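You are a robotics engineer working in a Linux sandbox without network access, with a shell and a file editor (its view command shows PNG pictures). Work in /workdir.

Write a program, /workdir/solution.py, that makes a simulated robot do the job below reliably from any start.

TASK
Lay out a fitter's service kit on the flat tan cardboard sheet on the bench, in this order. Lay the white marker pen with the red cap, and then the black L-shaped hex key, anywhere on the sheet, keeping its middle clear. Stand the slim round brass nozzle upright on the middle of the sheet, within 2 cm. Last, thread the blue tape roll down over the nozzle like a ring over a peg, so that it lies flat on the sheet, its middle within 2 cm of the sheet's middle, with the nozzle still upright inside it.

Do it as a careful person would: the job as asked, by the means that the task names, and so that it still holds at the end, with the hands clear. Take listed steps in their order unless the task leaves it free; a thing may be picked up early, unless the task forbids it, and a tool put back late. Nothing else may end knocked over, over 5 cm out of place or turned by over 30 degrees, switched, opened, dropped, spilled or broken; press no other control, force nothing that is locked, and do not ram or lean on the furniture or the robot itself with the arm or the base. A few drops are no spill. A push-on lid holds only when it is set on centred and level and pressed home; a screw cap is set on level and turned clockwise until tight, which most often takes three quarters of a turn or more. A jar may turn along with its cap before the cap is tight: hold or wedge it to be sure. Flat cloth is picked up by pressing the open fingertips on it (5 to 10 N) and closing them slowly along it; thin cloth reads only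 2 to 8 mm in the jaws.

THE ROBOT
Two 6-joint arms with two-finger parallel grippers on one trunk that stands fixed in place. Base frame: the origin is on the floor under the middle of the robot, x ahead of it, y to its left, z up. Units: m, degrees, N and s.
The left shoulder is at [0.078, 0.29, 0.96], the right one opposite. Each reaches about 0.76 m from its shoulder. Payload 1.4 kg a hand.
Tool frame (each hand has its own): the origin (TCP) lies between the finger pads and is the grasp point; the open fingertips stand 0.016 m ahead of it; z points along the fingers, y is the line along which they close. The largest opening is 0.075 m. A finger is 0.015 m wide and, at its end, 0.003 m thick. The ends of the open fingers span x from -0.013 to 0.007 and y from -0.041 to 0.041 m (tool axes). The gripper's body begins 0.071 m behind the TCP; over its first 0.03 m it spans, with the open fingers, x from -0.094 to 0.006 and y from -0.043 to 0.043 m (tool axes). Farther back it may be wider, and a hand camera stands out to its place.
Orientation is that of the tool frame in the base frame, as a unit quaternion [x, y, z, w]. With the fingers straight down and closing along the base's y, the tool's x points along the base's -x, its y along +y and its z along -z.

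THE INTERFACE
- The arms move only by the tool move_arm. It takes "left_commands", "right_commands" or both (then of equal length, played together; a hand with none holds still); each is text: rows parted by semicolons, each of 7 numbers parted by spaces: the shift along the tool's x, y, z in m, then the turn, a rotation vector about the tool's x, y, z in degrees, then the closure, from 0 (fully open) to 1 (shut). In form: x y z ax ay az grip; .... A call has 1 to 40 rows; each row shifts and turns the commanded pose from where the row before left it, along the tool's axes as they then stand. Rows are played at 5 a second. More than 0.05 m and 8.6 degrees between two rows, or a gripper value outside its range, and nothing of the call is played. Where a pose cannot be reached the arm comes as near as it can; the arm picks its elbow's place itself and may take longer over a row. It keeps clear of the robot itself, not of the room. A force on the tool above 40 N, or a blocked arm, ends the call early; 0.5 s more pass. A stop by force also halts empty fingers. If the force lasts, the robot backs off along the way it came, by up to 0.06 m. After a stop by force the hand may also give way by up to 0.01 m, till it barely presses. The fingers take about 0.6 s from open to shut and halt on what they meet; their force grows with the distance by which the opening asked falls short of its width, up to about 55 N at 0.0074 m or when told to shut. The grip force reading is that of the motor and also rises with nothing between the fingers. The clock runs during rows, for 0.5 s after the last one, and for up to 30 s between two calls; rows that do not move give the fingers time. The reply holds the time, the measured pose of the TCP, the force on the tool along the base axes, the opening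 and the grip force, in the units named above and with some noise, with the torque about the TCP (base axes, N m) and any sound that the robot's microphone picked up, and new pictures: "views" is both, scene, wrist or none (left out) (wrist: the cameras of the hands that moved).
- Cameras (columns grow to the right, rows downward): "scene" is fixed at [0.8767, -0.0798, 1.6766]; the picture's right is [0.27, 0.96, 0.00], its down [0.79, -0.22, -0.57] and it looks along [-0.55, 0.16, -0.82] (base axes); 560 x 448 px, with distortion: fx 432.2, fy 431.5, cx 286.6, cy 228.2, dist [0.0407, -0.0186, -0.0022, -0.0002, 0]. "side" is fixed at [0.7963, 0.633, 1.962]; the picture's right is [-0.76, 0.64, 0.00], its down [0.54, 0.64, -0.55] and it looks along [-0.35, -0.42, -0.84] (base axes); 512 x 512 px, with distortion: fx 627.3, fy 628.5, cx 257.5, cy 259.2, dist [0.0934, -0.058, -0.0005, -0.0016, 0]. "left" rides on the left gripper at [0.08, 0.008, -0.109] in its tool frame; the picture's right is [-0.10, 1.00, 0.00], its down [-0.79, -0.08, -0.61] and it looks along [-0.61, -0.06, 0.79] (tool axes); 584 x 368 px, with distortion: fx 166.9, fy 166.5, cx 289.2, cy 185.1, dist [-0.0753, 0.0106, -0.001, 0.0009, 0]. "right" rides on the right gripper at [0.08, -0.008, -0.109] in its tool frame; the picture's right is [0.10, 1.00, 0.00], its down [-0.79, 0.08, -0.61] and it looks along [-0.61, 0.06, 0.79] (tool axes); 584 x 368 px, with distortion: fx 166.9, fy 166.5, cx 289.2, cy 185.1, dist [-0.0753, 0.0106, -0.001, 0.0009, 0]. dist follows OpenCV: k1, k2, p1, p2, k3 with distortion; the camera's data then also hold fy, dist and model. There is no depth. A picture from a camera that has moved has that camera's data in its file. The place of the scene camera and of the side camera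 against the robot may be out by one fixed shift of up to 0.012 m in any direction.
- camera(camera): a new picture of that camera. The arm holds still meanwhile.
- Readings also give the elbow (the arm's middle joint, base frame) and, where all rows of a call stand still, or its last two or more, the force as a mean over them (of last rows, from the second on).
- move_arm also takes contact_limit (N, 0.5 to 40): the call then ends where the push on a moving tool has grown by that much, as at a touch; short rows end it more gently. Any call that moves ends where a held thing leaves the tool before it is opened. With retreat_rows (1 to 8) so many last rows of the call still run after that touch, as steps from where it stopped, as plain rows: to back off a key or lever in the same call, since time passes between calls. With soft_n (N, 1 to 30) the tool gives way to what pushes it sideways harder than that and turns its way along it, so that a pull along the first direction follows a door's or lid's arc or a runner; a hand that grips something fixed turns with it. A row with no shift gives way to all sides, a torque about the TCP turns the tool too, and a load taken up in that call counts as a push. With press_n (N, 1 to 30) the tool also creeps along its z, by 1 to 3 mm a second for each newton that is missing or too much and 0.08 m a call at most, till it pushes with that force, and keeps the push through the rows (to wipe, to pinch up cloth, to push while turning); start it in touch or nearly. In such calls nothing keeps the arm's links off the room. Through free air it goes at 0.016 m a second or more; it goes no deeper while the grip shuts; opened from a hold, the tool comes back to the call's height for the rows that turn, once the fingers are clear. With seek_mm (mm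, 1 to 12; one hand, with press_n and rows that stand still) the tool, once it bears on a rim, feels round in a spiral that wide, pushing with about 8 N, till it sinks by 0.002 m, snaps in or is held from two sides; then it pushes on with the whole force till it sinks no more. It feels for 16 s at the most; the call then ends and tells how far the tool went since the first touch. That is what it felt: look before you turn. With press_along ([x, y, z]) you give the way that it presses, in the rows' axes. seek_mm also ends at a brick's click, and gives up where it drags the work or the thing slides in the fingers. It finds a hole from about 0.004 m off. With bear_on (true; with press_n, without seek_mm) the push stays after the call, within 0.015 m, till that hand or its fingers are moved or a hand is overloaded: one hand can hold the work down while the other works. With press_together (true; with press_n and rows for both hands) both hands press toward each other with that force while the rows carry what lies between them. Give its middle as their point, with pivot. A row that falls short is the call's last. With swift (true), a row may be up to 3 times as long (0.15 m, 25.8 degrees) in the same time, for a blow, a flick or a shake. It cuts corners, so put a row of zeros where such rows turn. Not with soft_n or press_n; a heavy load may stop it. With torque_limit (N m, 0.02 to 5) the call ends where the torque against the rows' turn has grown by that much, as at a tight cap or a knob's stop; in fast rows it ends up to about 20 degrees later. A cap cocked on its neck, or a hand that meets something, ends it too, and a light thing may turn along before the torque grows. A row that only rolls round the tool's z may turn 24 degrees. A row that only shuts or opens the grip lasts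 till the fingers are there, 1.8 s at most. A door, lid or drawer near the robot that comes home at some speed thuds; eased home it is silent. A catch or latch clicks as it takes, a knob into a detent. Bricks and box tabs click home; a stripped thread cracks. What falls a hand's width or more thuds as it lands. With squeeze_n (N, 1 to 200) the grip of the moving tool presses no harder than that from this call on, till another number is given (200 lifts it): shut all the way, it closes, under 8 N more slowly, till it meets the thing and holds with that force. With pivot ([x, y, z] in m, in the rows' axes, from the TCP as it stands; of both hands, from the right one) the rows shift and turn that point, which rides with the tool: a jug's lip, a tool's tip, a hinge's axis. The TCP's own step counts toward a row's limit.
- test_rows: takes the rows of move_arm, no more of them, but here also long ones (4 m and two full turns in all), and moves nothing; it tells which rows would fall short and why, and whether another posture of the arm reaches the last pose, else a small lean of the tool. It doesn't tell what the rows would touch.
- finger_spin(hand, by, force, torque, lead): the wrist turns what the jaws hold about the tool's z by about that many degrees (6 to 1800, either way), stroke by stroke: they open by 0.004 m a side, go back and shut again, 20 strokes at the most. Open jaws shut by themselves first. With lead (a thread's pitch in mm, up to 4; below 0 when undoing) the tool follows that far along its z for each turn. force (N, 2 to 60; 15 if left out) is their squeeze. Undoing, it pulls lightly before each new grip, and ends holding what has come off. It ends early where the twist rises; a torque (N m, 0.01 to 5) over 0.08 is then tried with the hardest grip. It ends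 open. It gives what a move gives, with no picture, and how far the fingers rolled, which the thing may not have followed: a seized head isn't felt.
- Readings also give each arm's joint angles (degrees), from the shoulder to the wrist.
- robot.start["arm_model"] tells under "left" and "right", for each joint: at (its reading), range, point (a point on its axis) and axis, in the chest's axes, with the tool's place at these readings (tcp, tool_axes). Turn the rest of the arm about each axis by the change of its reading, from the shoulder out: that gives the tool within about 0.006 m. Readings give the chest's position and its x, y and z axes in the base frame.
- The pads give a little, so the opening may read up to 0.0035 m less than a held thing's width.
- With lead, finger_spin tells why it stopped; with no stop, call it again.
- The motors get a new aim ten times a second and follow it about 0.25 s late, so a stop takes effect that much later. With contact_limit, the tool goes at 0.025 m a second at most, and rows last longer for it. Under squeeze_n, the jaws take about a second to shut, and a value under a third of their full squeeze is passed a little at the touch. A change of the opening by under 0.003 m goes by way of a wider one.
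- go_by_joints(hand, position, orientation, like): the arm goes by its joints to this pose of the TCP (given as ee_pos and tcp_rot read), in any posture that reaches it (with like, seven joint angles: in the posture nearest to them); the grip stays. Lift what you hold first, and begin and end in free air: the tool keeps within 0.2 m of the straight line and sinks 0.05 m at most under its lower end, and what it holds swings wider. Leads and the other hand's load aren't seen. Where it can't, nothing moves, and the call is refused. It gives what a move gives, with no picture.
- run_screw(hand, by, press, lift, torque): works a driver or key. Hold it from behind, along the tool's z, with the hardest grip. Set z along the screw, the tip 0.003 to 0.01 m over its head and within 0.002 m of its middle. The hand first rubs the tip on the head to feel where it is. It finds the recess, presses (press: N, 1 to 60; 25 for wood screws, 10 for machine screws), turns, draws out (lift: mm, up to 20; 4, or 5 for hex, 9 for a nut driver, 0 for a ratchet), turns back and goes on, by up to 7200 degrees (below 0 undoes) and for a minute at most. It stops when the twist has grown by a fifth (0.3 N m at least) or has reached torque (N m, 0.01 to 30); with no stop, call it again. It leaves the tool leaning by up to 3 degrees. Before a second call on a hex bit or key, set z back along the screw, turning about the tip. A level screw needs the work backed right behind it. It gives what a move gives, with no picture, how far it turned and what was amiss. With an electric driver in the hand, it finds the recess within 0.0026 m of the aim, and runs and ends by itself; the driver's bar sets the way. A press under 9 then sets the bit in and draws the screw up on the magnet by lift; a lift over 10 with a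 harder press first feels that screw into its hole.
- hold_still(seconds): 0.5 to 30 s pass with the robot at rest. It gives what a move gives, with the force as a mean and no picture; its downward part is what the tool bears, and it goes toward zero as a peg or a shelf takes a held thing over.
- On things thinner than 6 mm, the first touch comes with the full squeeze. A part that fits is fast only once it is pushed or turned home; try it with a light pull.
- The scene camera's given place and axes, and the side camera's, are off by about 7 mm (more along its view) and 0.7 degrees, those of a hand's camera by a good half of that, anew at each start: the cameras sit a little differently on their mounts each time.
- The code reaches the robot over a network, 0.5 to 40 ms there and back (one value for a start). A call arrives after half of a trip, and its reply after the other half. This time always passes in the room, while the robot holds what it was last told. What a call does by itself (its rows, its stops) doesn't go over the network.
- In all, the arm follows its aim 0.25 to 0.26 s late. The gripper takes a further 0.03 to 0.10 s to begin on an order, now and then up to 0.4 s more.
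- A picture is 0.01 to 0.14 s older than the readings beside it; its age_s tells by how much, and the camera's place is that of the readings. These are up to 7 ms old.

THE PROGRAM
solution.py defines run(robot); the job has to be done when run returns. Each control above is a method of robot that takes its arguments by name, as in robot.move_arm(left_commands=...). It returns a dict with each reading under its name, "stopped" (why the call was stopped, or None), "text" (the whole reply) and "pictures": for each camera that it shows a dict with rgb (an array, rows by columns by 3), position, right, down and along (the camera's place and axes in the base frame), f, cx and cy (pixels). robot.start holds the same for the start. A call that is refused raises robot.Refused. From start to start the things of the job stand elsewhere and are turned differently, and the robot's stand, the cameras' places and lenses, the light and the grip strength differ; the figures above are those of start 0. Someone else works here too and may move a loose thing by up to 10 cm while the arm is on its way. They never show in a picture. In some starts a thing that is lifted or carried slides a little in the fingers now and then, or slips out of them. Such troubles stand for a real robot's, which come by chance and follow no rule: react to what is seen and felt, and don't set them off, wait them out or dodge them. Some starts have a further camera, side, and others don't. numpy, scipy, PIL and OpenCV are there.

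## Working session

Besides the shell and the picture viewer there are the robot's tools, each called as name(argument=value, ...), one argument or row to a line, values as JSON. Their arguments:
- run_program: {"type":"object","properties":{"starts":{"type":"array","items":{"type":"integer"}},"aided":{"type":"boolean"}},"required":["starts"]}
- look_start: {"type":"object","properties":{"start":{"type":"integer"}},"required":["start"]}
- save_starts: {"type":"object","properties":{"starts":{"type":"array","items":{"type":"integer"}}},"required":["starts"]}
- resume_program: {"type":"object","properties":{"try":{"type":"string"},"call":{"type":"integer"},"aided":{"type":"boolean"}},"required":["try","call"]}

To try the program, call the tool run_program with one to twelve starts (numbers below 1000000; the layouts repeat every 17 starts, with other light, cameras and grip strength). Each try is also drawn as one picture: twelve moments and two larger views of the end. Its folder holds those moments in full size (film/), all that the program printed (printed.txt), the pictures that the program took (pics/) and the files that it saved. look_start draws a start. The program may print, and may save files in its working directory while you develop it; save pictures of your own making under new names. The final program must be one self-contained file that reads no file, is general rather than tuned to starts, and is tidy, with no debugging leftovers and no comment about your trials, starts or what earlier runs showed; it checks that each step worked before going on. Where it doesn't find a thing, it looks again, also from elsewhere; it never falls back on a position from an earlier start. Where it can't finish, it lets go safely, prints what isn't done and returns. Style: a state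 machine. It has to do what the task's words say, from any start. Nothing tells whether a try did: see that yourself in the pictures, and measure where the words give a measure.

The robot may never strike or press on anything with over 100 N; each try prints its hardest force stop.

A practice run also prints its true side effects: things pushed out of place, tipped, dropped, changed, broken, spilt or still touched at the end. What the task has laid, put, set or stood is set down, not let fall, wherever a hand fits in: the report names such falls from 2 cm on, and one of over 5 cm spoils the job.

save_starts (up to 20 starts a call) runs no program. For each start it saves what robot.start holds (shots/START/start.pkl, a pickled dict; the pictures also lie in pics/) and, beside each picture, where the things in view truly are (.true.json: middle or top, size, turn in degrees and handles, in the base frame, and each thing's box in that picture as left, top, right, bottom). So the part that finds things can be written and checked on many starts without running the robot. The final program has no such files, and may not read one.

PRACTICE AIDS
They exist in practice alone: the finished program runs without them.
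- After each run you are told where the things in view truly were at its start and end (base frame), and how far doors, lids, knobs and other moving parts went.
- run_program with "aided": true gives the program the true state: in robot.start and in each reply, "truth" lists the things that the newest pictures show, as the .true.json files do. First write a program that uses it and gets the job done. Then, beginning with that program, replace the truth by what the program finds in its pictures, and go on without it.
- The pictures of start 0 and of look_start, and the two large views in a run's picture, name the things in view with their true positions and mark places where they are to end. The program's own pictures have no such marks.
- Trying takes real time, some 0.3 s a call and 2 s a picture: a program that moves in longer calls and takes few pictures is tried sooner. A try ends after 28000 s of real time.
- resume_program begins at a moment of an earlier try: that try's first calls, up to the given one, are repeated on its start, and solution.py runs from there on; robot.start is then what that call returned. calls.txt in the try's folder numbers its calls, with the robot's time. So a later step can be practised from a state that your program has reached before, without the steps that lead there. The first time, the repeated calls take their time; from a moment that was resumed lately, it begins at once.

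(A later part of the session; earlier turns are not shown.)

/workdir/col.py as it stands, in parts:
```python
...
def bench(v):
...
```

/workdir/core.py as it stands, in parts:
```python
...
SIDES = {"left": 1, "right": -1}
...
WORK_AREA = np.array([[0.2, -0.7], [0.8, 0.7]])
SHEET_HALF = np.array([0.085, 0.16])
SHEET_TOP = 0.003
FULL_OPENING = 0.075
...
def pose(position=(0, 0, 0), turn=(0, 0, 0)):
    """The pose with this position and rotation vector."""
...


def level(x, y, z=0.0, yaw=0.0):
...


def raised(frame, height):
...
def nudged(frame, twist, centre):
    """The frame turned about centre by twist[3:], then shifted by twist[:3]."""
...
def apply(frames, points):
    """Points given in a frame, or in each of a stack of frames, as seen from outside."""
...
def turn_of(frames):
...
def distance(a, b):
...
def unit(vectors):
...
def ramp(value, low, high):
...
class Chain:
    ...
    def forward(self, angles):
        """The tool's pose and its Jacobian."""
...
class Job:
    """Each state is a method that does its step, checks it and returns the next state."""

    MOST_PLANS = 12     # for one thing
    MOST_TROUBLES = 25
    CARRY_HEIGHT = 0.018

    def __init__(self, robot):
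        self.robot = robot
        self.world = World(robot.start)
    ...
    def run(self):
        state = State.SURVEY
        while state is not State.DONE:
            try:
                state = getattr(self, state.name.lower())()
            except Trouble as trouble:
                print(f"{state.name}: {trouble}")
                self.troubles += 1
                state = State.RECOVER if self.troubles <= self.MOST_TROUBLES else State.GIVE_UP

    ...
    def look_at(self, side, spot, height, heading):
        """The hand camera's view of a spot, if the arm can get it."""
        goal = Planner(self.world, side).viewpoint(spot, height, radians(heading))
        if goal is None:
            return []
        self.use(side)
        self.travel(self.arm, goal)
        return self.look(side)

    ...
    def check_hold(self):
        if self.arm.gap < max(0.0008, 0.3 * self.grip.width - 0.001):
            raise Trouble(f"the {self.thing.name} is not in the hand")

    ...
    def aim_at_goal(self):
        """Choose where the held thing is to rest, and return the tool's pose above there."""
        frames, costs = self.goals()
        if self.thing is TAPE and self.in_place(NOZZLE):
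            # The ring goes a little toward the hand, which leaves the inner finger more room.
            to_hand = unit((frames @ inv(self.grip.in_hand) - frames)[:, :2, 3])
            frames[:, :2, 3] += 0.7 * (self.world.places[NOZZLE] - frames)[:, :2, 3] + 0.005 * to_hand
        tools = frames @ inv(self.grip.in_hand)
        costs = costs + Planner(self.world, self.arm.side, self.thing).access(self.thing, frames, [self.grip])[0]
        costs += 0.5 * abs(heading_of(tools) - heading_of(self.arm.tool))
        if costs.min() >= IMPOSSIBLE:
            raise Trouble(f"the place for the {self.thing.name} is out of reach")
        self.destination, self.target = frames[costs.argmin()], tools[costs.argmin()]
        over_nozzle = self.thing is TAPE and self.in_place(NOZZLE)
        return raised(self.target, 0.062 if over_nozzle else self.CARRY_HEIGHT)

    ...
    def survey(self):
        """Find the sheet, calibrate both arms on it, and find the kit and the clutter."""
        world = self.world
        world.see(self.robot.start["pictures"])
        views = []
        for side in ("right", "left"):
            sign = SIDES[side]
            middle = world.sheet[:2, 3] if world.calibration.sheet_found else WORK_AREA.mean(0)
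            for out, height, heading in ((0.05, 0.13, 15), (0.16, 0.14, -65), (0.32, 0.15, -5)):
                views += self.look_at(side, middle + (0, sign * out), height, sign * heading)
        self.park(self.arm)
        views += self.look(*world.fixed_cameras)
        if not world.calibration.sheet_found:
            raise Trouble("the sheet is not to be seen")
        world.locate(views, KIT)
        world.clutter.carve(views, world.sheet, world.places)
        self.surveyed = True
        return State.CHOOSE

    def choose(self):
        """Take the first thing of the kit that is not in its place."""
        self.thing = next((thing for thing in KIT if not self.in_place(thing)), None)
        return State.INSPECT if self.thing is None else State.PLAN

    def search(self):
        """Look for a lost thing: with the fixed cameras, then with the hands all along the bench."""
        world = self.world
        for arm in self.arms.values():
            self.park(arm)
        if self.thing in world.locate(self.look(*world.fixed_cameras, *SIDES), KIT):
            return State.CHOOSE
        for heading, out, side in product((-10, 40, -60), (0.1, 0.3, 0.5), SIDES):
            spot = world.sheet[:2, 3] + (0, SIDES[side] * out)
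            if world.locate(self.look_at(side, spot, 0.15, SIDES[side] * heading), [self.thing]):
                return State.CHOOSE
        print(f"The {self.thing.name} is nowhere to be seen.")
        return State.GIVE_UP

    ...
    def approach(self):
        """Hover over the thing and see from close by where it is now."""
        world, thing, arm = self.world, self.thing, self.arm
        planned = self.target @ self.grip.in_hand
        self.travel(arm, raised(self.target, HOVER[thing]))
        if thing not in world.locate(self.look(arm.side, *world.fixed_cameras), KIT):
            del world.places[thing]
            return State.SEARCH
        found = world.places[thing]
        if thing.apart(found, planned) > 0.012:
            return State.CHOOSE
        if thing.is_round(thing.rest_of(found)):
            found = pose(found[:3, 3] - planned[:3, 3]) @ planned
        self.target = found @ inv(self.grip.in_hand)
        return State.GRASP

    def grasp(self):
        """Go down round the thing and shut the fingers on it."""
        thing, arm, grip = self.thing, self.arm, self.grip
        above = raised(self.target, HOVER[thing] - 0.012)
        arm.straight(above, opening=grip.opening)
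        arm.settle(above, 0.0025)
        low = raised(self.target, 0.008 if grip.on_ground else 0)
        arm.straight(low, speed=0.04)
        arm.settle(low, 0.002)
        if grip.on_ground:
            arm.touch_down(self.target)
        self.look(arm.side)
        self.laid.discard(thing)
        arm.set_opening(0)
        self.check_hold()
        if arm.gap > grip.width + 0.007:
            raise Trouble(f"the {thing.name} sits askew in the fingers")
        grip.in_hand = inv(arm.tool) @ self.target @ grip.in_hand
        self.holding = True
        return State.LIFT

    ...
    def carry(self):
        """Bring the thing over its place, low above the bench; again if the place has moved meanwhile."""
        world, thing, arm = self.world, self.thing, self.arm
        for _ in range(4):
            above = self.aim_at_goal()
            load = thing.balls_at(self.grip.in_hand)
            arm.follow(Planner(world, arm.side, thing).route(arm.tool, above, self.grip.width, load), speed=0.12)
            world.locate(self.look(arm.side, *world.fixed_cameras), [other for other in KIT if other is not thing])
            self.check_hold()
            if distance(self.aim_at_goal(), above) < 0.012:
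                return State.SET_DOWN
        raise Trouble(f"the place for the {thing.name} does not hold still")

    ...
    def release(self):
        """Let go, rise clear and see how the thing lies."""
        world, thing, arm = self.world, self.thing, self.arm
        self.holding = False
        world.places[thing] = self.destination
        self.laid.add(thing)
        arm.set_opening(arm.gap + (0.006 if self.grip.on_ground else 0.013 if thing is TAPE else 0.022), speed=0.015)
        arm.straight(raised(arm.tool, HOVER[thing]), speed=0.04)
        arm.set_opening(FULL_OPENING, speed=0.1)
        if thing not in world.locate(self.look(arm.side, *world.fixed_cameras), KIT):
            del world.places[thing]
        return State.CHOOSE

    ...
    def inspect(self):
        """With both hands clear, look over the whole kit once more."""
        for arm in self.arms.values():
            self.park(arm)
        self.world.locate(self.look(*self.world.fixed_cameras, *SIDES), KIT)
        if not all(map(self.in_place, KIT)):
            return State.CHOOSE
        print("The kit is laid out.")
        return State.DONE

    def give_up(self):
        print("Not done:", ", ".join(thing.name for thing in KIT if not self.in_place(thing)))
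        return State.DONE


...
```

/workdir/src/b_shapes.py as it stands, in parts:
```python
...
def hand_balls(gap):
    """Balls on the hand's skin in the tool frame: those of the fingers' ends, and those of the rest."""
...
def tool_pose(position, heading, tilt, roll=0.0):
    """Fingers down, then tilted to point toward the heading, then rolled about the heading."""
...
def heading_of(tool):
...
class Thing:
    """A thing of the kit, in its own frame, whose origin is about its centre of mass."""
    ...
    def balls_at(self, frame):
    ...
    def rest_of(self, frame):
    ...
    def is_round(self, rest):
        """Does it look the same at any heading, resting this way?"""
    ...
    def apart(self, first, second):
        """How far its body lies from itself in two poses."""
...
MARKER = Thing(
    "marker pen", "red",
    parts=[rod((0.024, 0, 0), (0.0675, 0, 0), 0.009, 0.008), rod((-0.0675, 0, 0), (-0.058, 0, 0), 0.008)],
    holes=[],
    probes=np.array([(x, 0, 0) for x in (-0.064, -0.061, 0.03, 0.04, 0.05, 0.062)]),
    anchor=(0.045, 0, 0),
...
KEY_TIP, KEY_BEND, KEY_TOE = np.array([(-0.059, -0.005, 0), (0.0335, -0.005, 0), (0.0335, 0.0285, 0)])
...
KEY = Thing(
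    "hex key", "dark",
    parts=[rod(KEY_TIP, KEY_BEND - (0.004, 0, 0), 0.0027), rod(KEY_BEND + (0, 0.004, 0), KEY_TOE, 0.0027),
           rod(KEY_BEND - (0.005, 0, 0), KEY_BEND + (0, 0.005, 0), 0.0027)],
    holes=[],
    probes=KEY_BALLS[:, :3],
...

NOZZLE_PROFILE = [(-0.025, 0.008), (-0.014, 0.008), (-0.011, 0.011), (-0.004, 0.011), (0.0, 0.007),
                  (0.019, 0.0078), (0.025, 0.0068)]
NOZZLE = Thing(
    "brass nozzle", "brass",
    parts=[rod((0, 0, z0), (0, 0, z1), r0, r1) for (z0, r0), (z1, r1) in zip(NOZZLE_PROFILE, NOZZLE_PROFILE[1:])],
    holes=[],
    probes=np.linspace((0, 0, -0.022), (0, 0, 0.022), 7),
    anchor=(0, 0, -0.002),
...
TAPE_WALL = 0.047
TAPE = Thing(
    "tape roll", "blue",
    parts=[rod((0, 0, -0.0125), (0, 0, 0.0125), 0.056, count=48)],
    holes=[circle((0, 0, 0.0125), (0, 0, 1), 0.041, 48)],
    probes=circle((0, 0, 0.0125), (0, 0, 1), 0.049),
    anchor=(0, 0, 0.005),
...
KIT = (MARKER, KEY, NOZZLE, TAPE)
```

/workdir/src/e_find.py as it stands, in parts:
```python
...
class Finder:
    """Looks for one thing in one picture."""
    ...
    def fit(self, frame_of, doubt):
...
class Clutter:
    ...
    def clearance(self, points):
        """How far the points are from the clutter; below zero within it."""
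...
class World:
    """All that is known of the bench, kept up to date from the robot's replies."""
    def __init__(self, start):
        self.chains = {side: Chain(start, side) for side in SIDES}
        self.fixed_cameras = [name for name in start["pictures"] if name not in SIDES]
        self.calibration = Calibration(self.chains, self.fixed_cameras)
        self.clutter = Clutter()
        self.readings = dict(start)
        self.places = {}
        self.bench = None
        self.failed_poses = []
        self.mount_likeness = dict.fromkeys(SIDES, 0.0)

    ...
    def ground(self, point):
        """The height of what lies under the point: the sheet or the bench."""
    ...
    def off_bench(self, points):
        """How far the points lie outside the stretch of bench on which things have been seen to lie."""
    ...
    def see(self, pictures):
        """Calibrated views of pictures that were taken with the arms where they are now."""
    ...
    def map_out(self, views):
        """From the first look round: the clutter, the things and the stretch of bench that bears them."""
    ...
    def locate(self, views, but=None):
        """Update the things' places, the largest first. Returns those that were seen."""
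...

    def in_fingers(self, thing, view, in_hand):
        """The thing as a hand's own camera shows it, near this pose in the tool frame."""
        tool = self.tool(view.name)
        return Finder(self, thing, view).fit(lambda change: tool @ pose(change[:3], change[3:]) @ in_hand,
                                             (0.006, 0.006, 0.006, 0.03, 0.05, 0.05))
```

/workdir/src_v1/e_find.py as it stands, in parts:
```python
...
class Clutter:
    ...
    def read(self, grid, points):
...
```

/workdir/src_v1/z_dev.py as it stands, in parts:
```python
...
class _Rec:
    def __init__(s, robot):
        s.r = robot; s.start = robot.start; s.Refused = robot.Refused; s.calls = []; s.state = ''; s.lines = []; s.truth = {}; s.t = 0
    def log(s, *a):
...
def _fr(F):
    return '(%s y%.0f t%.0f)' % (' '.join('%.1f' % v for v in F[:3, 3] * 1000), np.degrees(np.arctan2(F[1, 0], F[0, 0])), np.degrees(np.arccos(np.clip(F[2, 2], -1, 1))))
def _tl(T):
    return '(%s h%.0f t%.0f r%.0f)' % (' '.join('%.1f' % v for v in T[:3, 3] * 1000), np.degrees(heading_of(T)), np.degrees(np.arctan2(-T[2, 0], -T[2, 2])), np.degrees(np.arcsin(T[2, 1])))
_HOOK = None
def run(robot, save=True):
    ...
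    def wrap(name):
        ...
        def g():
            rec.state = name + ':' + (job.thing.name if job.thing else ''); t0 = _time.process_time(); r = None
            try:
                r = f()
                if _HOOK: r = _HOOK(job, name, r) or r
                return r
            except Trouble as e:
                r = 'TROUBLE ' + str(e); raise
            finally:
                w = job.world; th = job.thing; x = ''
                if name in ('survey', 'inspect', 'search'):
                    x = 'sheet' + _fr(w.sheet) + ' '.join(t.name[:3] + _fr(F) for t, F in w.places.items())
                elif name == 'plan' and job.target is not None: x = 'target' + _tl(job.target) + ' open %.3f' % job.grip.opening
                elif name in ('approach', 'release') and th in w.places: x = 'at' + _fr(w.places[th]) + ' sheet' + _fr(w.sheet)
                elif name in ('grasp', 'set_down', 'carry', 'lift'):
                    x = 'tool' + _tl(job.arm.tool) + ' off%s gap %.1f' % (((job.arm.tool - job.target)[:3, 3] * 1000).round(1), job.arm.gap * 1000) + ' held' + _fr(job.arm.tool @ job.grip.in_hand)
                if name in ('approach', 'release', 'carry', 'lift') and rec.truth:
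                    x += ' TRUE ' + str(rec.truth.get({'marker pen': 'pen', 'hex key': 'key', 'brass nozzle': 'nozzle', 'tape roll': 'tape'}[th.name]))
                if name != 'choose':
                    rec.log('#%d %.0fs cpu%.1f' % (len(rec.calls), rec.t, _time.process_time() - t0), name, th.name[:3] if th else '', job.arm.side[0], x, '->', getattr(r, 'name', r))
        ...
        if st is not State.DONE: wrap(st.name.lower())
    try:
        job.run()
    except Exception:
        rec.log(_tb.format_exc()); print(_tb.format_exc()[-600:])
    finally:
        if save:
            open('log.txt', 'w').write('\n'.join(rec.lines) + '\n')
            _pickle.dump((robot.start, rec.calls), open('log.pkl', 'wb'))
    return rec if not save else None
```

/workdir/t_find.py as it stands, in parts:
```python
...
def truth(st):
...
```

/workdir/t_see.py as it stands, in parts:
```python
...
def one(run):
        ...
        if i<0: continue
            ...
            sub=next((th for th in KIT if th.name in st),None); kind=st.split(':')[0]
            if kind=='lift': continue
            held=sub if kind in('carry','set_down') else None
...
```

View /workdir/v/a.png

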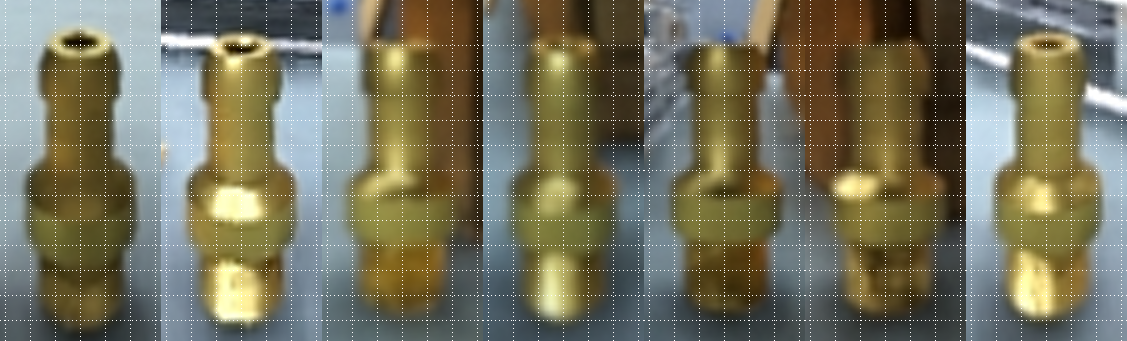

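```bash
cd /workdir; python - <<'E'
p='/workdir/src/b_shapes.py'; s=open(p).read()
a=s.index('NOZZLE_PROFILE = '); b=s.index('NOZZLE = Thing(')
s=s[:a]+'''NOZZLE_PROFILE = [(-0.025, 0.0075), (-0.0125, 0.0075), (-0.012, 0.0107), (-0.004, 0.0107), (0.0, 0.0059),
                  (0.016, 0.0059), (0.018, 0.0072), (0.025, 0.0057)]
'''+s[b:]
open(p,'w').write(s)
p='/workdir/src/e_find.py'; s=open(p).read()
a=s.index('    def in_fingers(')
s=s[:a]+'''    def between_fingers(self, thing, view):
        """The resting thing as the camera of the open hand round it shows it."""
        frame = self.places[thing]
        return Finder(self, thing, view).fit(lambda change: nudged(frame, np.r_[change[:3], 0, 0, change[3]], frame[:3, 3]),
                                             (0.01, 0.01, 0.0005, 0.1))

    def in_grip(self, thing, view):
        """The held thing as the hand's camera shows it; it can only slide and turn along the pads."""
        tool = self.tool(view.name)
        in_hand = inv(tool) @ self.places[thing]
        return Finder(self, thing, view).fit(lambda change: tool @ pose(change[:3], change[3:]) @ in_hand,
                                             (0.005, 0.001, 0.005, 0.01, 0.05, 0.02))
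'''
open(p,'w').write(s)
E
cat > src/f_plan.py <<'E'


# ---------------------------------------------------------------- planning

HOVER = 0.06
MIDDLE_KEPT_CLEAR = 0.075
BLOCKED, IMPOSSIBLE = 40.0, 1000.0  # costs: touching another thing of the kit, and out of reach


class Trouble(Exception):
    """A step has not gone as it should."""


@dataclass
class Grip:
    """A way to hold a thing."""
    in_hand: np.ndarray  # the thing's pose in the tool frame
    width: float
    opening: float
    on_ground: bool      # do the fingertips go right down to the bench?
    cost: float


@dataclass
class Transfer:
    """A way to move a thing."""
    cost: float = IMPOSSIBLE
    side: str = None
    grip: Grip = None
    pick: np.ndarray = None  # the tool's pose as it takes the thing


def grips(thing, rest):
    """The ways to take a thing that rests this way."""

    def around(points, headings, tilts, rolls, tip_height, width, openings, easiest, extra=0.0):
        options = product(enumerate(points), headings, tilts, rolls, enumerate(openings))
        for (rank, point), heading, tilt, roll, (narrow, opening) in options:
            point = apply(rest, [point])[0]
            tool = tool_pose((0, 0, 0), *radians([heading, tilt, roll]))
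            tool[2, 3] = tip_height - apply(tool, hand_balls(opening)[0][:, :3])[:, 2].min()
            # The fingers' middle line is to pass through the point.
            tip, line = apply(tool, [(0, 0, 0.0155)])[0], tool[:3, :3] @ (0.3, 0, 1)
            tool[:2, 3] = (point - tip - line * (point[2] - tip[2]) / line[2])[:2]
            cost = extra + 0.3 * rank + 0.4 * narrow + ((tilt - easiest) / 30) ** 2 + abs(roll) / 15
            yield Grip(inv(tool) @ rest, width, opening, tip_height == 0, cost)

    if thing is MARKER:
        return list(around([(0, 0, 0), (0.012, 0, 0), (-0.02, 0, 0)], (0, 180), range(-10, 41, 10),
                           (0, -12, 12, -24, 24), 0, 0.018, (0.044, 0.032), 12))
    if thing is KEY:
        long_leg = [(x, KEY_BEND[1], 0) for x in (0, 0.012, -0.02)]
        short_leg = [KEY_TOE - (0, 0.012, 0)]
        return [*around(long_leg, (0, 180), range(-10, 41, 5), (0,), 0, 0.005, (0.03, 0.02), 8),
                *around(short_leg, (90, 270), range(-10, 41, 5), (0,), 0, 0.005, (0.022,), 8, extra=2.5)]
    if thing is TAPE:
        return list(around([(0, TAPE_WALL, 0.002)], (0, 180), range(0, 51, 5), (0,), 0.005, 0.018, (0.044, 0.034), 15))
    if thing.is_round(rest):
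        return list(around([(0, 0, -0.007)], (0,), range(0, 46, 5), (0,), 0.009, 0.022, (0.05, 0.038), 22))
    return list(around([(0, 0, 0.016)], (0, 180), range(-40, 46, 5), (0,), 0, 0.014, (0.042, 0.032), 0))


class Planner:
    """Weighs up tool poses for one arm against its reach and what is in the way."""

    def __init__(self, world, side=None, ignoring=()):
        self.world, self.side = world, side
        others = [thing.balls_at(frame) for thing, frame in world.places.items() if thing not in ignoring]
        self.others = np.vstack(others + [(0, 0, 9, 0)])
        self.tree = cKDTree(self.others[:, :3])

    def crowding(self, frames, balls):
        """What it costs to have these balls in each of the frames, for nearness to other things."""
        points = apply(frames, balls[:, :3])
        gaps, nearest = self.tree.query(points, distance_upper_bound=0.1)
        to_kit = (gaps - self.others[nearest % len(self.others), 3] - balls[:, 3]).min(-1)
        to_clutter = (self.world.clutter.clearance(points) - balls[:, 3]).min(-1)
        return (8 * np.maximum(0, 1 - to_kit / 0.02) ** 2 + BLOCKED * (to_kit < 0.001)
                + 3 * np.maximum(0, 1 - to_clutter / 0.03) ** 2)

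    def strain(self, tools, opening, load=None, least_room=radians(3)):
        """What each tool pose costs, with the load's balls given in the tool frame."""
        ends, rest = hand_balls(opening)
        lowest = (apply(tools, rest[:, :3])[..., 2] - rest[:, 3]).min(1)
        wrist = apply(tools, [(0, 0, -0.25)])[:, 0, 0]
        possible = (lowest > 0.007) & (wrist > 0.175)  # clear of the bench and of the robot's own chest
        room = np.zeros(len(tools))
        room[possible] = self.world.calibration.angles(self.side, tools[possible])[1]
        possible &= room > least_room
        cost = 2 * ramp(room, radians(18), 0) ** 2 + 2 * ramp(lowest, 0.025, 0) ** 2 + ramp(wrist, 0.22, 0.175)
        cost[possible] += self.crowding(tools[possible], np.vstack([ends, rest] + ([] if load is None else [load])))
        for failed in self.world.failed_poses:
            cost += 2 * np.exp(-(distance(tools, failed) / 0.03) ** 2 - np.sum((tools - failed) ** 2, (1, 2)) / 0.1)
        return np.where(possible, cost, IMPOSSIBLE)

    def access(self, frames, ways):
        """For each grip and each pose of the thing, the cost of having the hand there and above it."""
        costs = np.zeros((len(ways), len(frames)))
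        for opening in {grip.opening for grip in ways}:
            chosen = [index for index, grip in enumerate(ways) if grip.opening == opening]
            tools = np.concatenate([frames @ inv(ways[index].in_hand) for index in chosen])
            cost = self.strain(tools, opening)
            possible = cost < IMPOSSIBLE
            cost[possible] += self.strain(raised(tools[possible], HOVER), opening)
            costs[chosen] = cost.reshape(len(chosen), len(frames))
        return costs

    def transfer(self, thing, goals, goal_costs):
        """The cheapest way to bring the thing to one of the goals."""
        frame = self.world.places[thing]
        rest = thing.rest_of(frame)
        frames = frame @ turns(10) if thing.is_round(rest) else frame[None]
        ways = grips(thing, rest)
        picking = self.access(frames, ways) + [[grip.cost] for grip in ways]
        best = Transfer()
        for index in np.argsort(picking.min(1)):
            if picking[index].min() + goal_costs.min(initial=IMPOSSIBLE) >= best.cost:
                break
            grip = ways[index]
            total = picking[index].min() + (self.access(goals, [grip])[0] + goal_costs).min()
            if total < best.cost:
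                best = Transfer(total, self.side, grip, frames[picking[index].argmin()] @ inv(grip.in_hand))
        return best

    def onward(self, ways, frames, goals, goal_costs):
        """For each of these poses of a thing, the cost of bringing it on from there to one of the goals."""
        placing = (self.access(goals, ways) + goal_costs).min(1, initial=IMPOSSIBLE) + [grip.cost for grip in ways]
        best = np.argsort(placing)[:12]
        return (self.access(frames, [ways[index] for index in best]) + placing[best, None]).min(0)

    def viewpoint(self, spot, height, heading):
        """A tool pose near this heading from which the hand's camera sees the spot, or None."""
        options = list(product(radians([0, -20, 20, -45, 45]), range(10, 46, 5), (0, 0.04, 0.08, 0.14)))
        tools = np.array([tool_pose((spot[0] - back * np.cos(heading + swing), spot[1] - back * np.sin(heading + swing),
                                     height), heading + swing, radians(tilt)) for swing, tilt, back in options])
        costs = self.strain(tools, FULL_OPENING) + [abs(swing) + abs(tilt - 20) / 50 + 8 * back
                                                    for swing, tilt, back in options]
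        return tools[costs.argmin()] if costs.min() < IMPOSSIBLE else None

    def route(self, start, goal, opening, load=None, least_height=0.0):
        """Tool poses from start to goal: round or over what is in the way, and no higher than need be."""
        along = np.linspace(0, 1, 21)
        headings = heading_of(start), heading_of(goal)
        first, last = (level(0, 0, 0, -heading) @ end for heading, end in zip(headings, (start, goal)))
        line = np.array([level(0, 0, 0, np.interp(part, (0, 1), headings)) @ first
                         @ pose(turn=part * turn_of(inv(first) @ last)) for part in along])
        line[:, :3, 3] = np.linspace(start[:3, 3], goal[:3, 3], len(along))
        line[:, 2, 3] = np.maximum(least_height, line[:, 2, 3] if load is None else line[:, 2, 3].min())
        across = np.cross(goal[:3, 3] - start[:3, 3], (0, 0, 1))
        rises = np.array([0, 0.012, 0.025, 0.04, 0.055, 0.075, 0.1, 0.13])

        def strain(tools):
            return self.strain(tools, opening, load, least_room=-radians(1))

        best_cost, best = IMPOSSIBLE, None
        for bow in (0, 0.15, -0.15, 0.3, -0.3):
            if 2 * abs(bow) >= best_cost:
                break
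            path = line.copy()
            path[:, :3, 3] += bow * np.sin(np.pi * along)[:, None] * across
            costs = strain(np.concatenate([raised(path, rise) for rise in rises]))
            rise = rises[(costs.reshape(len(rises), -1) + 25 * rises[:, None]).argmin(0)]
            rise = ndimage.uniform_filter1d(ndimage.maximum_filter1d(rise, 5), 3, mode="nearest")
            path[:, 2, 3] += rise
            cost = strain(path[2:-1]).max() + 30 * rise.max() + 2 * abs(bow)
            if load is not None:
                cost += 5 * ramp(self.world.off_bench(path[:, :3, 3]), 0, 0.04).mean()
            if cost < best_cost:
                best_cost, best = cost, path
        if best is None:
            raise Trouble("the arm finds no way there")
        return [*best[strain(best) < IMPOSSIBLE], goal]


def turns(step):
    """Turns about the vertical, all the way round in steps of so many degrees."""
    return np.array([level(0, 0, 0, radians(yaw)) for yaw in range(0, 360, step)])


def room_on_sheet(thing, frames, sheet):
    """How far a thing in each of these poses stays within the sheet's edges and out of its middle."""
    points = apply(inv(sheet) @ frames, thing.balls[:, :3])[..., :2]
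    room = np.minimum((SHEET_HALF - abs(points)).min(-1), norm(points, axis=-1) - MIDDLE_KEPT_CLEAR)
    return (room - thing.balls[:, 3]).min(-1)


def goals_on_sheet(planner, thing, rest):
    """The poses that the task allows for the thing, and what each costs."""
    sheet = planner.world.sheet
    if thing in (NOZZLE, TAPE):
        frames = sheet @ turns(10) @ thing.rests[0]
        return frames, planner.crowding(frames, thing.balls)
    frames = np.concatenate([sheet @ level(x, y) @ turns(15) @ rest
                             for x, y in product((0, -0.025, 0.025), (0.11, 0.12, -0.11, -0.12))])
    room = room_on_sheet(thing, frames, sheet)
    frames, room = frames[room > 0.009], room[room > 0.009]
    return frames, 1.5 * ramp(room, 0.022, 0.005) ** 2 + planner.crowding(frames, thing.balls)


def goals_aside(planner, thing, rest):
    """Poses on the free bench beside the sheet, and what each costs."""
    world = planner.world
    spots = world.clutter.cells[::3, ::4, 0].reshape(-1, 3)
    beside = (abs(apply(inv(world.sheet), spots)[:, :2]) - SHEET_HALF).max(1) > thing.radius + 0.01
    spots = spots[beside][np.argsort(world.off_bench(spots[beside]))[:24]]
    frames = np.concatenate([level(*spot) @ turns(20) @ rest for spot in spots])
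    return frames, (3 * distance(frames, world.sheet) + 20 * ramp(world.off_bench(frames[:, :3, 3]), 0, 0.05)
                    + planner.crowding(frames, thing.balls))
E
cat > src/g_arm.py <<'E'


# ------------------------------------------------------------------ motion

class Arm:
    """Moves one soft arm along true tool poses, allowing for the friction in its joints."""

    FRICTION = radians([0.2, 0.75, 0.42, 0.27, 0.34, 0.3])  # how far each joint trails its command
    ROWS_PER_CALL = 40

    def __init__(self, robot, world, side):
        self.robot, self.world, self.side = robot, world, side
        self.chain = world.chains[side]
        self.opening = FULL_OPENING
        self.bias = np.zeros(6)  # what the joints lack wherever they go
        self.trim = np.zeros(6)  # what they lack besides, just here
        self.start_afresh()

    @property
    def tool(self):
        return self.world.tool(self.side)

    @property
    def gap(self):
        return self.world.gap(self.side)

    @property
    def angles(self):
        return self.world.angles(self.side)

    def posture(self, tool):
        return self.world.calibration.angles(self.side, [tool])[0][0]

    def start_afresh(self):
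        """Take the arm's present posture for the commanded one, as it is at first and after a stop."""
        self.aim = self.angles
        self.lead = np.zeros(6)
        self.commanded = self.chain.forward(self.aim)[0]

    def rows_to(self, posture, opening):
        self.lead = np.clip(self.lead + (posture - self.aim) / radians(0.12), -1, 1)
        self.aim, self.opening = posture, opening
        target = self.chain.forward(posture + self.bias + self.trim + self.FRICTION * self.lead)[0]
        step = inv(self.commanded) @ target
        count = 1 + int(max(norm(step[:3, 3]) / 0.048, norm(turn_of(step)) / radians(8.3)))
        turn, shift = turn_of(step) / count, step[:3, 3] / count
        self.commanded = target
        closure = np.clip(1 - opening / FULL_OPENING, 0, 1)
        return [(*(shift @ pose(turn=turn * done)[:3, :3]), *np.degrees(turn), closure) for done in range(count)]

    def play(self, postures, openings):
        rows = [" ".join(f"{value:.6f}" for value in row)
                for posture, opening in zip(postures, openings) for row in self.rows_to(posture, opening)]
        for first in range(0, len(rows), self.ROWS_PER_CALL):
            try:
                reply = self.robot.move_arm(**{f"{self.side}_commands": "; ".join(rows[first:first + self.ROWS_PER_CALL])})
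            except self.robot.Refused as refusal:
                self.start_afresh()
                raise Trouble(f"a move was refused: {refusal}") from refusal
            self.world.readings.update(reply)
            if reply["stopped"] or "out of reach" in reply["text"]:
                self.start_afresh()
                raise Trouble(reply["stopped"] or "a pose was out of reach")

    def follow(self, path, speed=0.16, opening=None):
        """Go through the tool poses, easing in and out."""
        path = np.array([self.tool, *path])
        postures, room = self.world.calibration.angles(self.side, path)
        postures[0] = self.aim = self.angles
        if room[1:].min() < -radians(10):
            raise Trouble("a pose is out of reach")
        swings = norm(turn_of(inv(path[:-1]) @ path[1:]), axis=1)
        times = np.r_[0, np.cumsum(np.maximum(distance(path[:-1], path[1:]) / speed, swings / radians(26)) + 1e-6)]
        phase = np.linspace(0, 1, 3 + int(5 * times[-1]))[1:]
        eased = (phase - 0.6 * np.sin(2 * np.pi * phase) / (2 * np.pi)) * times[-1]
        postures = np.transpose([np.interp(eased, times, joint) for joint in postures.T])
        self.play(postures, [self.opening if opening is None else opening] * len(postures))

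    def travel(self, path, speed, opening=None):
        """A long move through free air, which shows what the joints lack."""
        self.trim[:] = 0
        self.follow(path, speed, opening)
        self.bias += 0.25 * np.clip(self.aim - self.angles, -radians(1), radians(1))
        if distance(self.tool, path[-1]) > 0.03:
            raise Trouble("the hand is held up on its way")

    def straight(self, goal, speed=0.04):
        start = self.tool
        twist = np.r_[goal[:3, 3] - start[:3, 3], turn_of(goal @ inv(start))]
        self.follow([nudged(start, twist * part, start[:3, 3]) for part in np.linspace(0.2, 1, 5)], speed)

    def rise(self, height):
        self.trim[:] = 0
        self.straight(raised(self.tool, height))

    def settle(self, goal, within):
        """Work off what the tool is short of the goal, in free air."""
        posture = self.posture(goal)
        for attempt in range(5):
            if distance(self.tool, goal) < within and norm(turn_of(inv(goal) @ self.tool)) < radians(1):
                return
            if attempt and distance(self.tool, goal) > 0.014:
                raise Trouble("the hand is held up")
            self.trim = np.clip(self.trim + 0.6 * (self.aim - self.angles), -radians(2), radians(2))
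            self.aim = self.angles
            self.play([posture] * 2, [self.opening] * 2)

    def touch_down(self, goal):
        """Sink toward the goal in small steps till the hand is borne. Returns how far above the goal that is."""
        height = self.tool[2, 3] - goal[2, 3]
        while True:
            height -= 0.0025
            self.play([self.posture(raised(goal, height))] * 2, [self.opening] * 2)
            reached = self.tool[2, 3] - goal[2, 3]
            if reached - height > (0.0045 if height < -0.002 else 0.012):
                break
            if height < -0.025:
                raise Trouble("the hand meets no ground")
        self.aim = self.posture(raised(goal, reached - 0.002))
        self.play([self.aim] * 2, [self.opening] * 2)
        return reached

    def ease_up(self):
        """Rise just till the fingertips are off the ground."""
        start = self.tool
        self.aim = self.angles
        for height in (0.0012, 0.0024, 0.0036, 0.005):
            self.play([self.posture(raised(start, height))] * 2, [self.opening] * 2)
            if self.tool[2, 3] > start[2, 3] + 0.001:
                return

    def set_opening(self, opening, speed=0.03):
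        count = 1 + int(5 * abs(opening - self.gap) / speed)
        self.play([self.aim] * (count + 2), [*np.linspace(self.gap, opening, count + 1)[1:], opening, opening])
E
cat > src/h_job.py <<'E'


# ------------------------------------------------------- the state machine

class State(Enum):
    SURVEY = auto()
    CHOOSE = auto()
    SEARCH = auto()
    PLAN = auto()
    APPROACH = auto()
    DESCEND = auto()
    GRASP = auto()
    CARRY = auto()
    SET_DOWN = auto()
    RELEASE = auto()
    RECOVER = auto()
    INSPECT = auto()
    GIVE_UP = auto()
    DONE = auto()


class Job:
    """Each state is a method that does its step, checks it and returns the next state."""

    MOST_PLANS = 20  # for one thing
    MOST_TROUBLES = 25
    CARRY_HEIGHT = 0.028

    def __init__(self, robot):
        self.robot = robot
        self.world = World(robot.start)
        self.world.see(robot.start["pictures"])
        self.arms = {side: Arm(robot, self.world, side) for side in SIDES}
        self.arm = self.arms["left"]  # the one at work
        self.laid = set()             # the things that were set down on the sheet in their turn
        self.plans = dict.fromkeys(KIT, 0)
        self.troubles = 0
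        self.holding = False
        self.thing = self.rest = self.grip = self.target = self.destination = None
        self.detour = None            # the goals and their costs, if the thing is not yet bound for the sheet

    def run(self):
        state = State.SURVEY
        while state is not State.DONE:
            try:
                state = getattr(self, state.name.lower())()
            except (Trouble, self.robot.Refused) as trouble:
                print(f"{state.name}: {trouble}")
                if state in (State.APPROACH, State.DESCEND, State.GRASP):
                    self.world.failed_poses.append(self.target)
                self.troubles += 1
                state = State.RECOVER if self.troubles <= self.MOST_TROUBLES else State.GIVE_UP

    # ---- looking and moving about

    def look(self, *sides):
        """Views from these hands and from the fixed cameras."""
        return self.look_with(*self.world.fixed_cameras, *sides)

    def look_with(self, *cameras):
        pictures = {}
        for camera in cameras:
            pictures.update(self.robot.camera(camera=camera)["pictures"])
        views = self.world.see(pictures)
        if self.holding:
            self.world.places[self.thing] = self.arm.tool @ self.grip.in_hand
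        return views

    def travel(self, side, goal, opening=FULL_OPENING):
        """Bring an empty hand to the goal, above the things on the bench."""
        self.arm = arm = self.arms[side]
        near = norm(arm.tool[:2, 3] - goal[:2, 3]) < 0.03
        path = Planner(self.world, side).route(arm.tool, goal, opening, least_height=0 if near else 0.1)
        if opening > arm.opening + 0.005 and path[0][2, 3] > arm.tool[2, 3] + 0.01:
            arm.straight(path[0], speed=0.1)
        arm.travel(path, 0.16, opening)

    def park(self, *sides):
        for side in sorted(sides, key=lambda side: side != self.arm.side):
            goal = tool_pose((0.27, SIDES[side] * 0.43, 0.2), 0, radians(5))
            if distance(self.arms[side].tool, goal) > 0.04:
                self.travel(side, goal)

    def reach(self, side, goal, opening=FULL_OPENING):
        """Bring this hand to the goal, with the other one out of its way."""
        self.park(*SIDES.keys() - {side})
        self.travel(side, goal, opening)

    def look_at(self, side, spot, height, heading):
        """The hand camera's view of a spot, if the arm can get it."""
        goal = Planner(self.world, side).viewpoint(spot, height, radians(SIDES[side] * heading))
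        if goal is None:
            return []
        self.reach(side, goal)
        return self.look_with(side)

    # ---- checks

    def in_place(self, thing):
        frame, sheet = self.world.places.get(thing), self.world.sheet
        if thing not in self.laid or frame is None:
            return False
        if thing in (MARKER, KEY):
            return room_on_sheet(thing, frame, sheet) > -0.008
        return thing.is_round(thing.rest_of(frame)) and norm(frame[:2, 3] - sheet[:2, 3]) < 0.016

    def next_thing(self):
        return next((thing for thing in KIT if not self.in_place(thing)), None)

    def has_hold(self):
        return self.arm.gap > max(0.001, 0.3 * self.grip.width - 0.001)

    def check_hold(self):
        if not self.has_hold():
            raise Trouble(f"the {self.thing.name} is not in the hand")

    # ---- deciding how and where to

    def best_transfer(self, thing, goals, ignoring=()):
        return min((Planner(self.world, side, {thing, *ignoring}).transfer(thing, *goals) for side in SIDES),
                   key=lambda transfer: transfer.cost)

    def best_step(self, thing, ignoring=()):
        """The best next move of the thing toward its place, and its detour if it cannot go there at once.

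        A fallen nozzle may first be stood up beside the sheet, and any thing may first be laid
        so that a hand can take it on from there.
        """
        world = self.world
        planner = Planner(world, ignoring={thing, *ignoring})
        rest = thing.rest_of(world.places[thing])
        goals = goals_on_sheet(planner, thing, rest)
        steps = [(self.best_transfer(thing, goals, ignoring), None)]
        if steps[-1][0].cost >= BLOCKED and thing is NOZZLE and not thing.is_round(rest):
            goals = goals_aside(planner, thing, thing.rests[0])
            steps.append((self.best_transfer(thing, goals, ignoring), goals))
        if steps[-1][0].cost >= IMPOSSIBLE:
            frames, costs = goals_aside(planner, thing, rest)
            costs += np.min([Planner(world, side, {thing, *ignoring}).onward(grips(thing, rest), frames, *goals)
                             for side in SIDES], axis=0)
            steps.append((self.best_transfer(thing, (frames, costs), ignoring), (frames, costs)))
        return min(steps, key=lambda step: step[0].cost)

    def aside(self, thing, rest):
        return goals_aside(Planner(self.world, ignoring={thing}), thing, rest)

    def aim_at_goal(self):
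        """Choose where the held thing is to rest, and return the tool's pose above there."""
        planner = Planner(self.world, self.arm.side, {self.thing})
        frames, costs = self.detour or goals_on_sheet(planner, self.thing, self.rest)
        threading = self.thing is TAPE and not self.detour
        if threading:
            # The ring goes a little toward the hand, which leaves the inner finger more room.
            to_hand = unit((frames @ inv(self.grip.in_hand) - frames)[:, :2, 3])
            frames[:, :2, 3] += 0.6 * (self.world.places[NOZZLE] - frames)[:, :2, 3] + 0.003 * to_hand
        tools = frames @ inv(self.grip.in_hand)
        costs = costs + planner.access(frames, [self.grip])[0] + 0.5 * abs(heading_of(tools) - heading_of(self.arm.tool))
        costs += 2 * ramp(norm((tools - self.arm.tool)[:, :2, 3], axis=1), 0.005, 0.05)
        if costs.min() >= IMPOSSIBLE:
            raise Trouble(f"the place for the {self.thing.name} is out of reach")
        self.destination, self.target = frames[costs.argmin()], tools[costs.argmin()]
        return raised(self.target, 0.068 if threading else self.CARRY_HEIGHT)

    # ---- states

    def survey(self):
        """Find the sheet, calibrate both arms on it, and find the kit and the clutter."""
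        world = self.world
        views = []
        for side in ("right", "left"):
            middle = world.sheet[:2, 3] if world.calibration.sheet_found else WORK_AREA.mean(0)
            for out, height, heading in ((0.05, 0.13, 15), (0.16, 0.14, -65), (0.32, 0.15, -5)):
                views += self.look_at(side, middle + (0, SIDES[side] * out), height, heading)
        self.park(*SIDES)
        views += self.look()
        if not world.calibration.sheet_found:
            raise Trouble("the sheet is not to be seen")
        world.map_out(views)
        return State.CHOOSE

    def choose(self):
        """Take the first thing of the kit that is not in its place."""
        self.thing = self.next_thing()
        if self.thing is None:
            return State.INSPECT
        self.plans[self.thing] += 1
        if self.plans[self.thing] > self.MOST_PLANS:
            return State.GIVE_UP
        return State.PLAN if self.thing in self.world.places else State.SEARCH

    def search(self):
        """Look for a lost thing: with the arms out of the way, then with the hands all along the bench."""
        world = self.world
        self.park(*SIDES)
        if self.thing in world.locate(self.look(*SIDES)):
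            return State.CHOOSE
        for heading, side, out in product((-10, 40, -60), SIDES, (0.1, 0.3, 0.5)):
            spot = world.sheet[:2, 3] + (0, SIDES[side] * out)
            if self.thing in world.locate(self.look_at(side, spot, 0.15, heading)):
                return State.CHOOSE
        print(f"The {self.thing.name} is nowhere to be seen.")
        return State.GIVE_UP

    def plan(self):
        """Choose the arm and the grip; or, if another thing is in the way, move that aside first."""
        world, wanted = self.world, self.thing
        transfer, self.detour = self.best_step(wanted)
        if transfer.cost >= BLOCKED:
            for other in reversed([thing for thing in KIT if thing in world.places and thing is not wanted]):
                if self.best_step(wanted, {other})[0].cost < transfer.cost - BLOCKED:
                    goals = self.aside(other, other.rest_of(world.places[other]))
                    clearing = self.best_transfer(other, goals)
                    if clearing.cost < transfer.cost:
                        self.thing, transfer, self.detour = other, clearing, goals
                        break
        if transfer.cost >= IMPOSSIBLE:
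            raise Trouble(f"no arm can move the {wanted.name}")
        self.rest = self.thing.rest_of(world.places[self.thing])
        self.arm, self.grip, self.target = self.arms[transfer.side], transfer.grip, transfer.pick
        return State.APPROACH

    def approach(self):
        """Hover over the thing and see from close by where it is now."""
        world, thing = self.world, self.thing
        self.reach(self.arm.side, raised(self.target, HOVER), self.grip.opening)
        due = self.next_thing()
        if thing not in world.locate(self.look(self.arm.side)):
            del world.places[thing]
            return State.SEARCH
        return State.DESCEND if self.next_thing() is due and self.retarget(world.places[thing]) else State.CHOOSE

    def retarget(self, found):
        """Move the target along to where the thing is found, if that is about where it was thought to be."""
        planned = self.target @ self.grip.in_hand
        if self.thing.apart(found, planned) > 0.013:
            return False
        if self.thing.is_round(self.rest):
            found = pose(found[:3, 3] - planned[:3, 3]) @ planned
        self.world.places[self.thing], self.target = found, found @ inv(self.grip.in_hand)
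        return True

    def descend(self):
        """Lower the open fingers round the thing, and see that it is still there."""
        arm = self.arm
        above = raised(self.target, HOVER - 0.012)
        arm.straight(above)
        arm.settle(above, 0.003)
        arm.straight(raised(self.target, 0.008 if self.grip.on_ground else 0))
        sighting = self.world.between_fingers(self.thing, *self.look_with(arm.side))
        if sighting.likeness < 0.65 or not self.retarget(sighting.frame):
            raise Trouble(f"the {self.thing.name} is not between the fingers")
        return State.GRASP

    def grasp(self):
        """Shut the fingers on the thing and lift it."""
        thing, arm, grip = self.thing, self.arm, self.grip
        arm.settle(raised(self.target, 0.008 if grip.on_ground else 0), 0.002)
        if grip.on_ground:
            arm.touch_down(self.target)
        self.laid -= set(KIT[KIT.index(thing):])
        arm.set_opening(0)
        self.check_hold()
        if arm.gap > grip.width + 0.01:
            raise Trouble(f"the {thing.name} sits askew in the fingers")
        off = inv(arm.tool) @ self.target
        grip.in_hand = pose(off[:3, 3] * (1, 0, 1), turn_of(off) * (0, 1, 0)) @ grip.in_hand
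        self.holding = True
        arm.rise(self.CARRY_HEIGHT + SHEET_TOP)
        self.check_hold()
        self.look_with(arm.side)
        return State.CARRY

    def carry(self):
        """Bring the thing over its place, and see that all is still ready for it there."""
        world, thing, arm = self.world, self.thing, self.arm
        for _ in range(4):
            above = self.aim_at_goal()
            load = thing.balls_at(self.grip.in_hand)
            arm.travel(Planner(world, arm.side, {thing}).route(arm.tool, above, self.grip.width, load), 0.12)
            self.check_hold()
            world.locate(self.look(arm.side), but=thing)
            if not self.detour and self.next_thing() is not thing:
                raise Trouble(f"the {self.next_thing().name} is no longer in its place")
            if distance(self.aim_at_goal(), above) < 0.012:
                return State.SET_DOWN
        raise Trouble(f"the place for the {thing.name} does not hold still")

    def set_down(self):
        """Lower the thing till it rests."""
        arm = self.arm
        above = self.aim_at_goal()
        arm.straight(above)
        arm.settle(above, 0.003)
        arm.straight(raised(self.target, 0.007))
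        too_high = arm.touch_down(self.target)
        self.check_hold()
        if too_high > 0.02 and not self.detour:
            raise Trouble(f"the {self.thing.name} does not come down on the sheet")
        return State.RELEASE

    def release(self):
        """Let go, rise clear and see how the thing lies."""
        world, thing, arm = self.world, self.thing, self.arm
        if thing in (MARKER, KEY):
            arm.ease_up()  # fingertips that open on the sheet would drag it along
        self.holding = False
        world.places[thing] = self.destination
        if not self.detour:
            self.laid.add(thing)
        self.let_go()
        if thing not in world.locate(self.look(arm.side)):
            del world.places[thing]
        return State.CHOOSE

    def let_go(self):
        arm = self.arm
        arm.set_opening(max(arm.opening, arm.gap + (0.02 if self.thing is NOZZLE else 0.013)), speed=0.018)
        arm.rise(max(0, HOVER + 0.025 - arm.tool[2, 3]))

    def recover(self):
        """After any trouble: put aside what is still held, or else free the hand and look afresh."""
        if self.world.bench is None:
            return State.SURVEY
        if self.holding and self.has_hold():
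            self.detour = self.aside(self.thing, self.thing.rest_of(self.arm.tool @ self.grip.in_hand))
            return State.CARRY
        self.holding = False
        self.world.places.pop(self.thing, None)
        self.let_go()
        self.world.locate(self.look(self.arm.side))
        return State.CHOOSE

    def inspect(self):
        """With both hands clear, look over the whole kit once more; from close by, if need be."""
        world = self.world
        self.park(*SIDES)
        unseen = set(KIT).difference(world.locate(self.look(*SIDES)))
        for side, heading in product(SIDES, (-10, -60)):
            if unseen:
                unseen.difference_update(world.locate(self.look_at(side, world.sheet[:2, 3], 0.15, heading)))
        for thing in unseen:
            del world.places[thing]
        if self.next_thing() is not None:
            return State.CHOOSE
        self.park(*SIDES)
        print("The kit is laid out.")
        return State.DONE

    def give_up(self):
        """Set down what is held, take the hands away and say what is left undone."""
        arm = self.arm
        if self.holding:
            with suppress(Trouble):
                balls = self.thing.balls_at(arm.tool @ self.grip.in_hand)
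                arm.touch_down(raised(arm.tool, -(balls[:, 2] - balls[:, 3]).min()))
        with suppress(Trouble):
            self.let_go()
        with suppress(Trouble):
            self.park(*SIDES)
        print("Not done:", ", ".join(thing.name for thing in KIT if not self.in_place(thing)))
        return State.DONE


def run(robot):
    Job(robot).run()
E
python - <<'E'
p='/workdir/src/z_dev.py'; s=open(p).read()
s=s.replace("""                if name in ('approach', 'release', 'carry', 'lift') and rec.truth:
                    x += ' TRUE ' + str(rec.truth.get({'marker pen': 'pen', 'hex key': 'key', 'brass nozzle': 'nozzle', 'tape roll': 'tape'}[th.name]))
""","""                if name in ('approach', 'release', 'carry', 'grasp', 'recover', 'descend') and rec.truth and th:
                    t = rec.truth.get({'marker pen': 'pen', 'hex key': 'key', 'brass nozzle': 'nozzle', 'tape roll': 'tape'}[th.name])
                    if t:
                        F = level(t[0][0], t[0][1], t[0][2] - 0.76, radians(t[1]))
                        if th is KEY: F = F @ level(0.0115, -0.0105 if t[2] < 90 else 0.0105)
                        x += ' TRUE(%s y%d t%d)' % (' '.join('%.0f' % v for v in F[:3, 3] * 1000), t[1], t[2])
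                        if name in ('grasp', 'carry') and job.holding: x += ' INH%s' % ((inv(job.arm.tool) @ F - job.grip.in_hand)[:3, 3] * 1000).round()
                if job.holding: rec.held[len(rec.calls)] = job.grip.in_hand.copy()
                if name == 'plan' and job.detour: x += ' DETOUR'
""")
s=s.replace("name in ('approach', 'release') and th in w.places: x = 'at' + _fr(w.places[th]) + ' sheet' + _fr(w.sheet)","name in ('approach', 'release', 'descend', 'recover') and th in w.places: x = 'at' + _fr(w.places[th]) + (' sheet' + _fr(w.sheet)) * (name == 'release')")
s=s.replace("s.truth = {}; s.t = 0","s.truth = {}; s.t = 0; s.held = {}").replace("            _pickle.dump((robot.start, rec.calls)","            _pickle.dump(rec.held, open('held.pkl', 'wb'))\n            _pickle.dump((robot.start, rec.calls)").replace("'%.1f' % v for v in F[:3, 3]","'%.0f' % v for v in F[:3, 3]").replace("'%.1f' % v for v in T[:3, 3]","'%.0f' % v for v in T[:3, 3]").replace("* 1000).round(1), job.arm.gap","* 1000).round(), job.arm.gap")
open(p,'w').write(s)
E
./build.sh dev; export OMP_NUM_THREADS=1 OPENBLAS_NUM_THREADS=1; sed -i "s/if kind=='lift': continue/if kind in('lift','grasp','descend'): continue/" t_see.py; python t_see.py '00[567]*'
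```

```text
005_start0 0.7s/look med [4, 3, 2, 2] 
006_start1 0.9s/look med [6, 4, 3, 2] 
006_start2 0.8s/look med [6, 2, 2, 3] #129 carry:tape r WRONG bra 179; #133 carry:tape r WRONG bra 137; #137 carry:tape r WRONG bra 181
006_start3 0.8s/look med [4, 3, 3, 2] 
006_start4 0.8s/look med [4, 3, 2, 2] #136 carry:tape r WRONG bra 112; #144 carry:tape r WRONG bra 115
006_start5 0.8s/look med [6, 1, 1, 2] 
006_start6 0.8s/look med [5, 2, 2, 2] #142 carry:tape r WRONG bra 244
006_start7 0.9s/look med [5, 3, 5, 4] 
006_start8 0.7s/look med [5, 2, 3, 2] #15 survey: WRONG mar 209; #146 carry:tape r WRONG bra 112; #162 carry:tape r WRONG bra 111; #170 carry:tape r WRONG bra 112
007_start10 0.3s/look med [0, 0, 0, 0] 
007_start11 0.8s/look med [4, 3, 3, 3] #131 carry:tape r WRONG mar 20
007_start12 0.9s/look med [3, 2, 1, 3] 
007_start13 0.8s/look med [4, 3, 2, 2] #132 carry:tape r WRONG mar 16
007_start14 0.8s/look med [5, 3, 3, 3] 
007_start15 0.8s/look med [7, 3, 4, 4] 
007_start16 0.7s/look med [4, 3, 4, 3] #134 carry:tape r WRONG bra 221
007_start9 0.7s/look med [6, 2, 2, 2] #152 carry:tape r WRONG mar 16; #160 carry:tape r WRONG mar 16; #168 carry:tape r WRONG mar 17; #176 carry:tape r WRONG mar 17; #184 carry:tape r WRONG mar 16; #192 carry:tape r WRONG mar 17; #200 carry:tape r WRONG mar 15
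```

```bash
cd /workdir; python t_dbg.py 006_start2:129:noz 006_start6:142:noz:scene:side 007_start16:134:noz:scene:side 007_start11:131:mar 007_start9:152:mar 006_start8:15:mar; python -c "
import cv2; a=cv2.imread('/workdir/v/a.png'); print(a.shape)"
```

```text
(960, 1600, 3)
```

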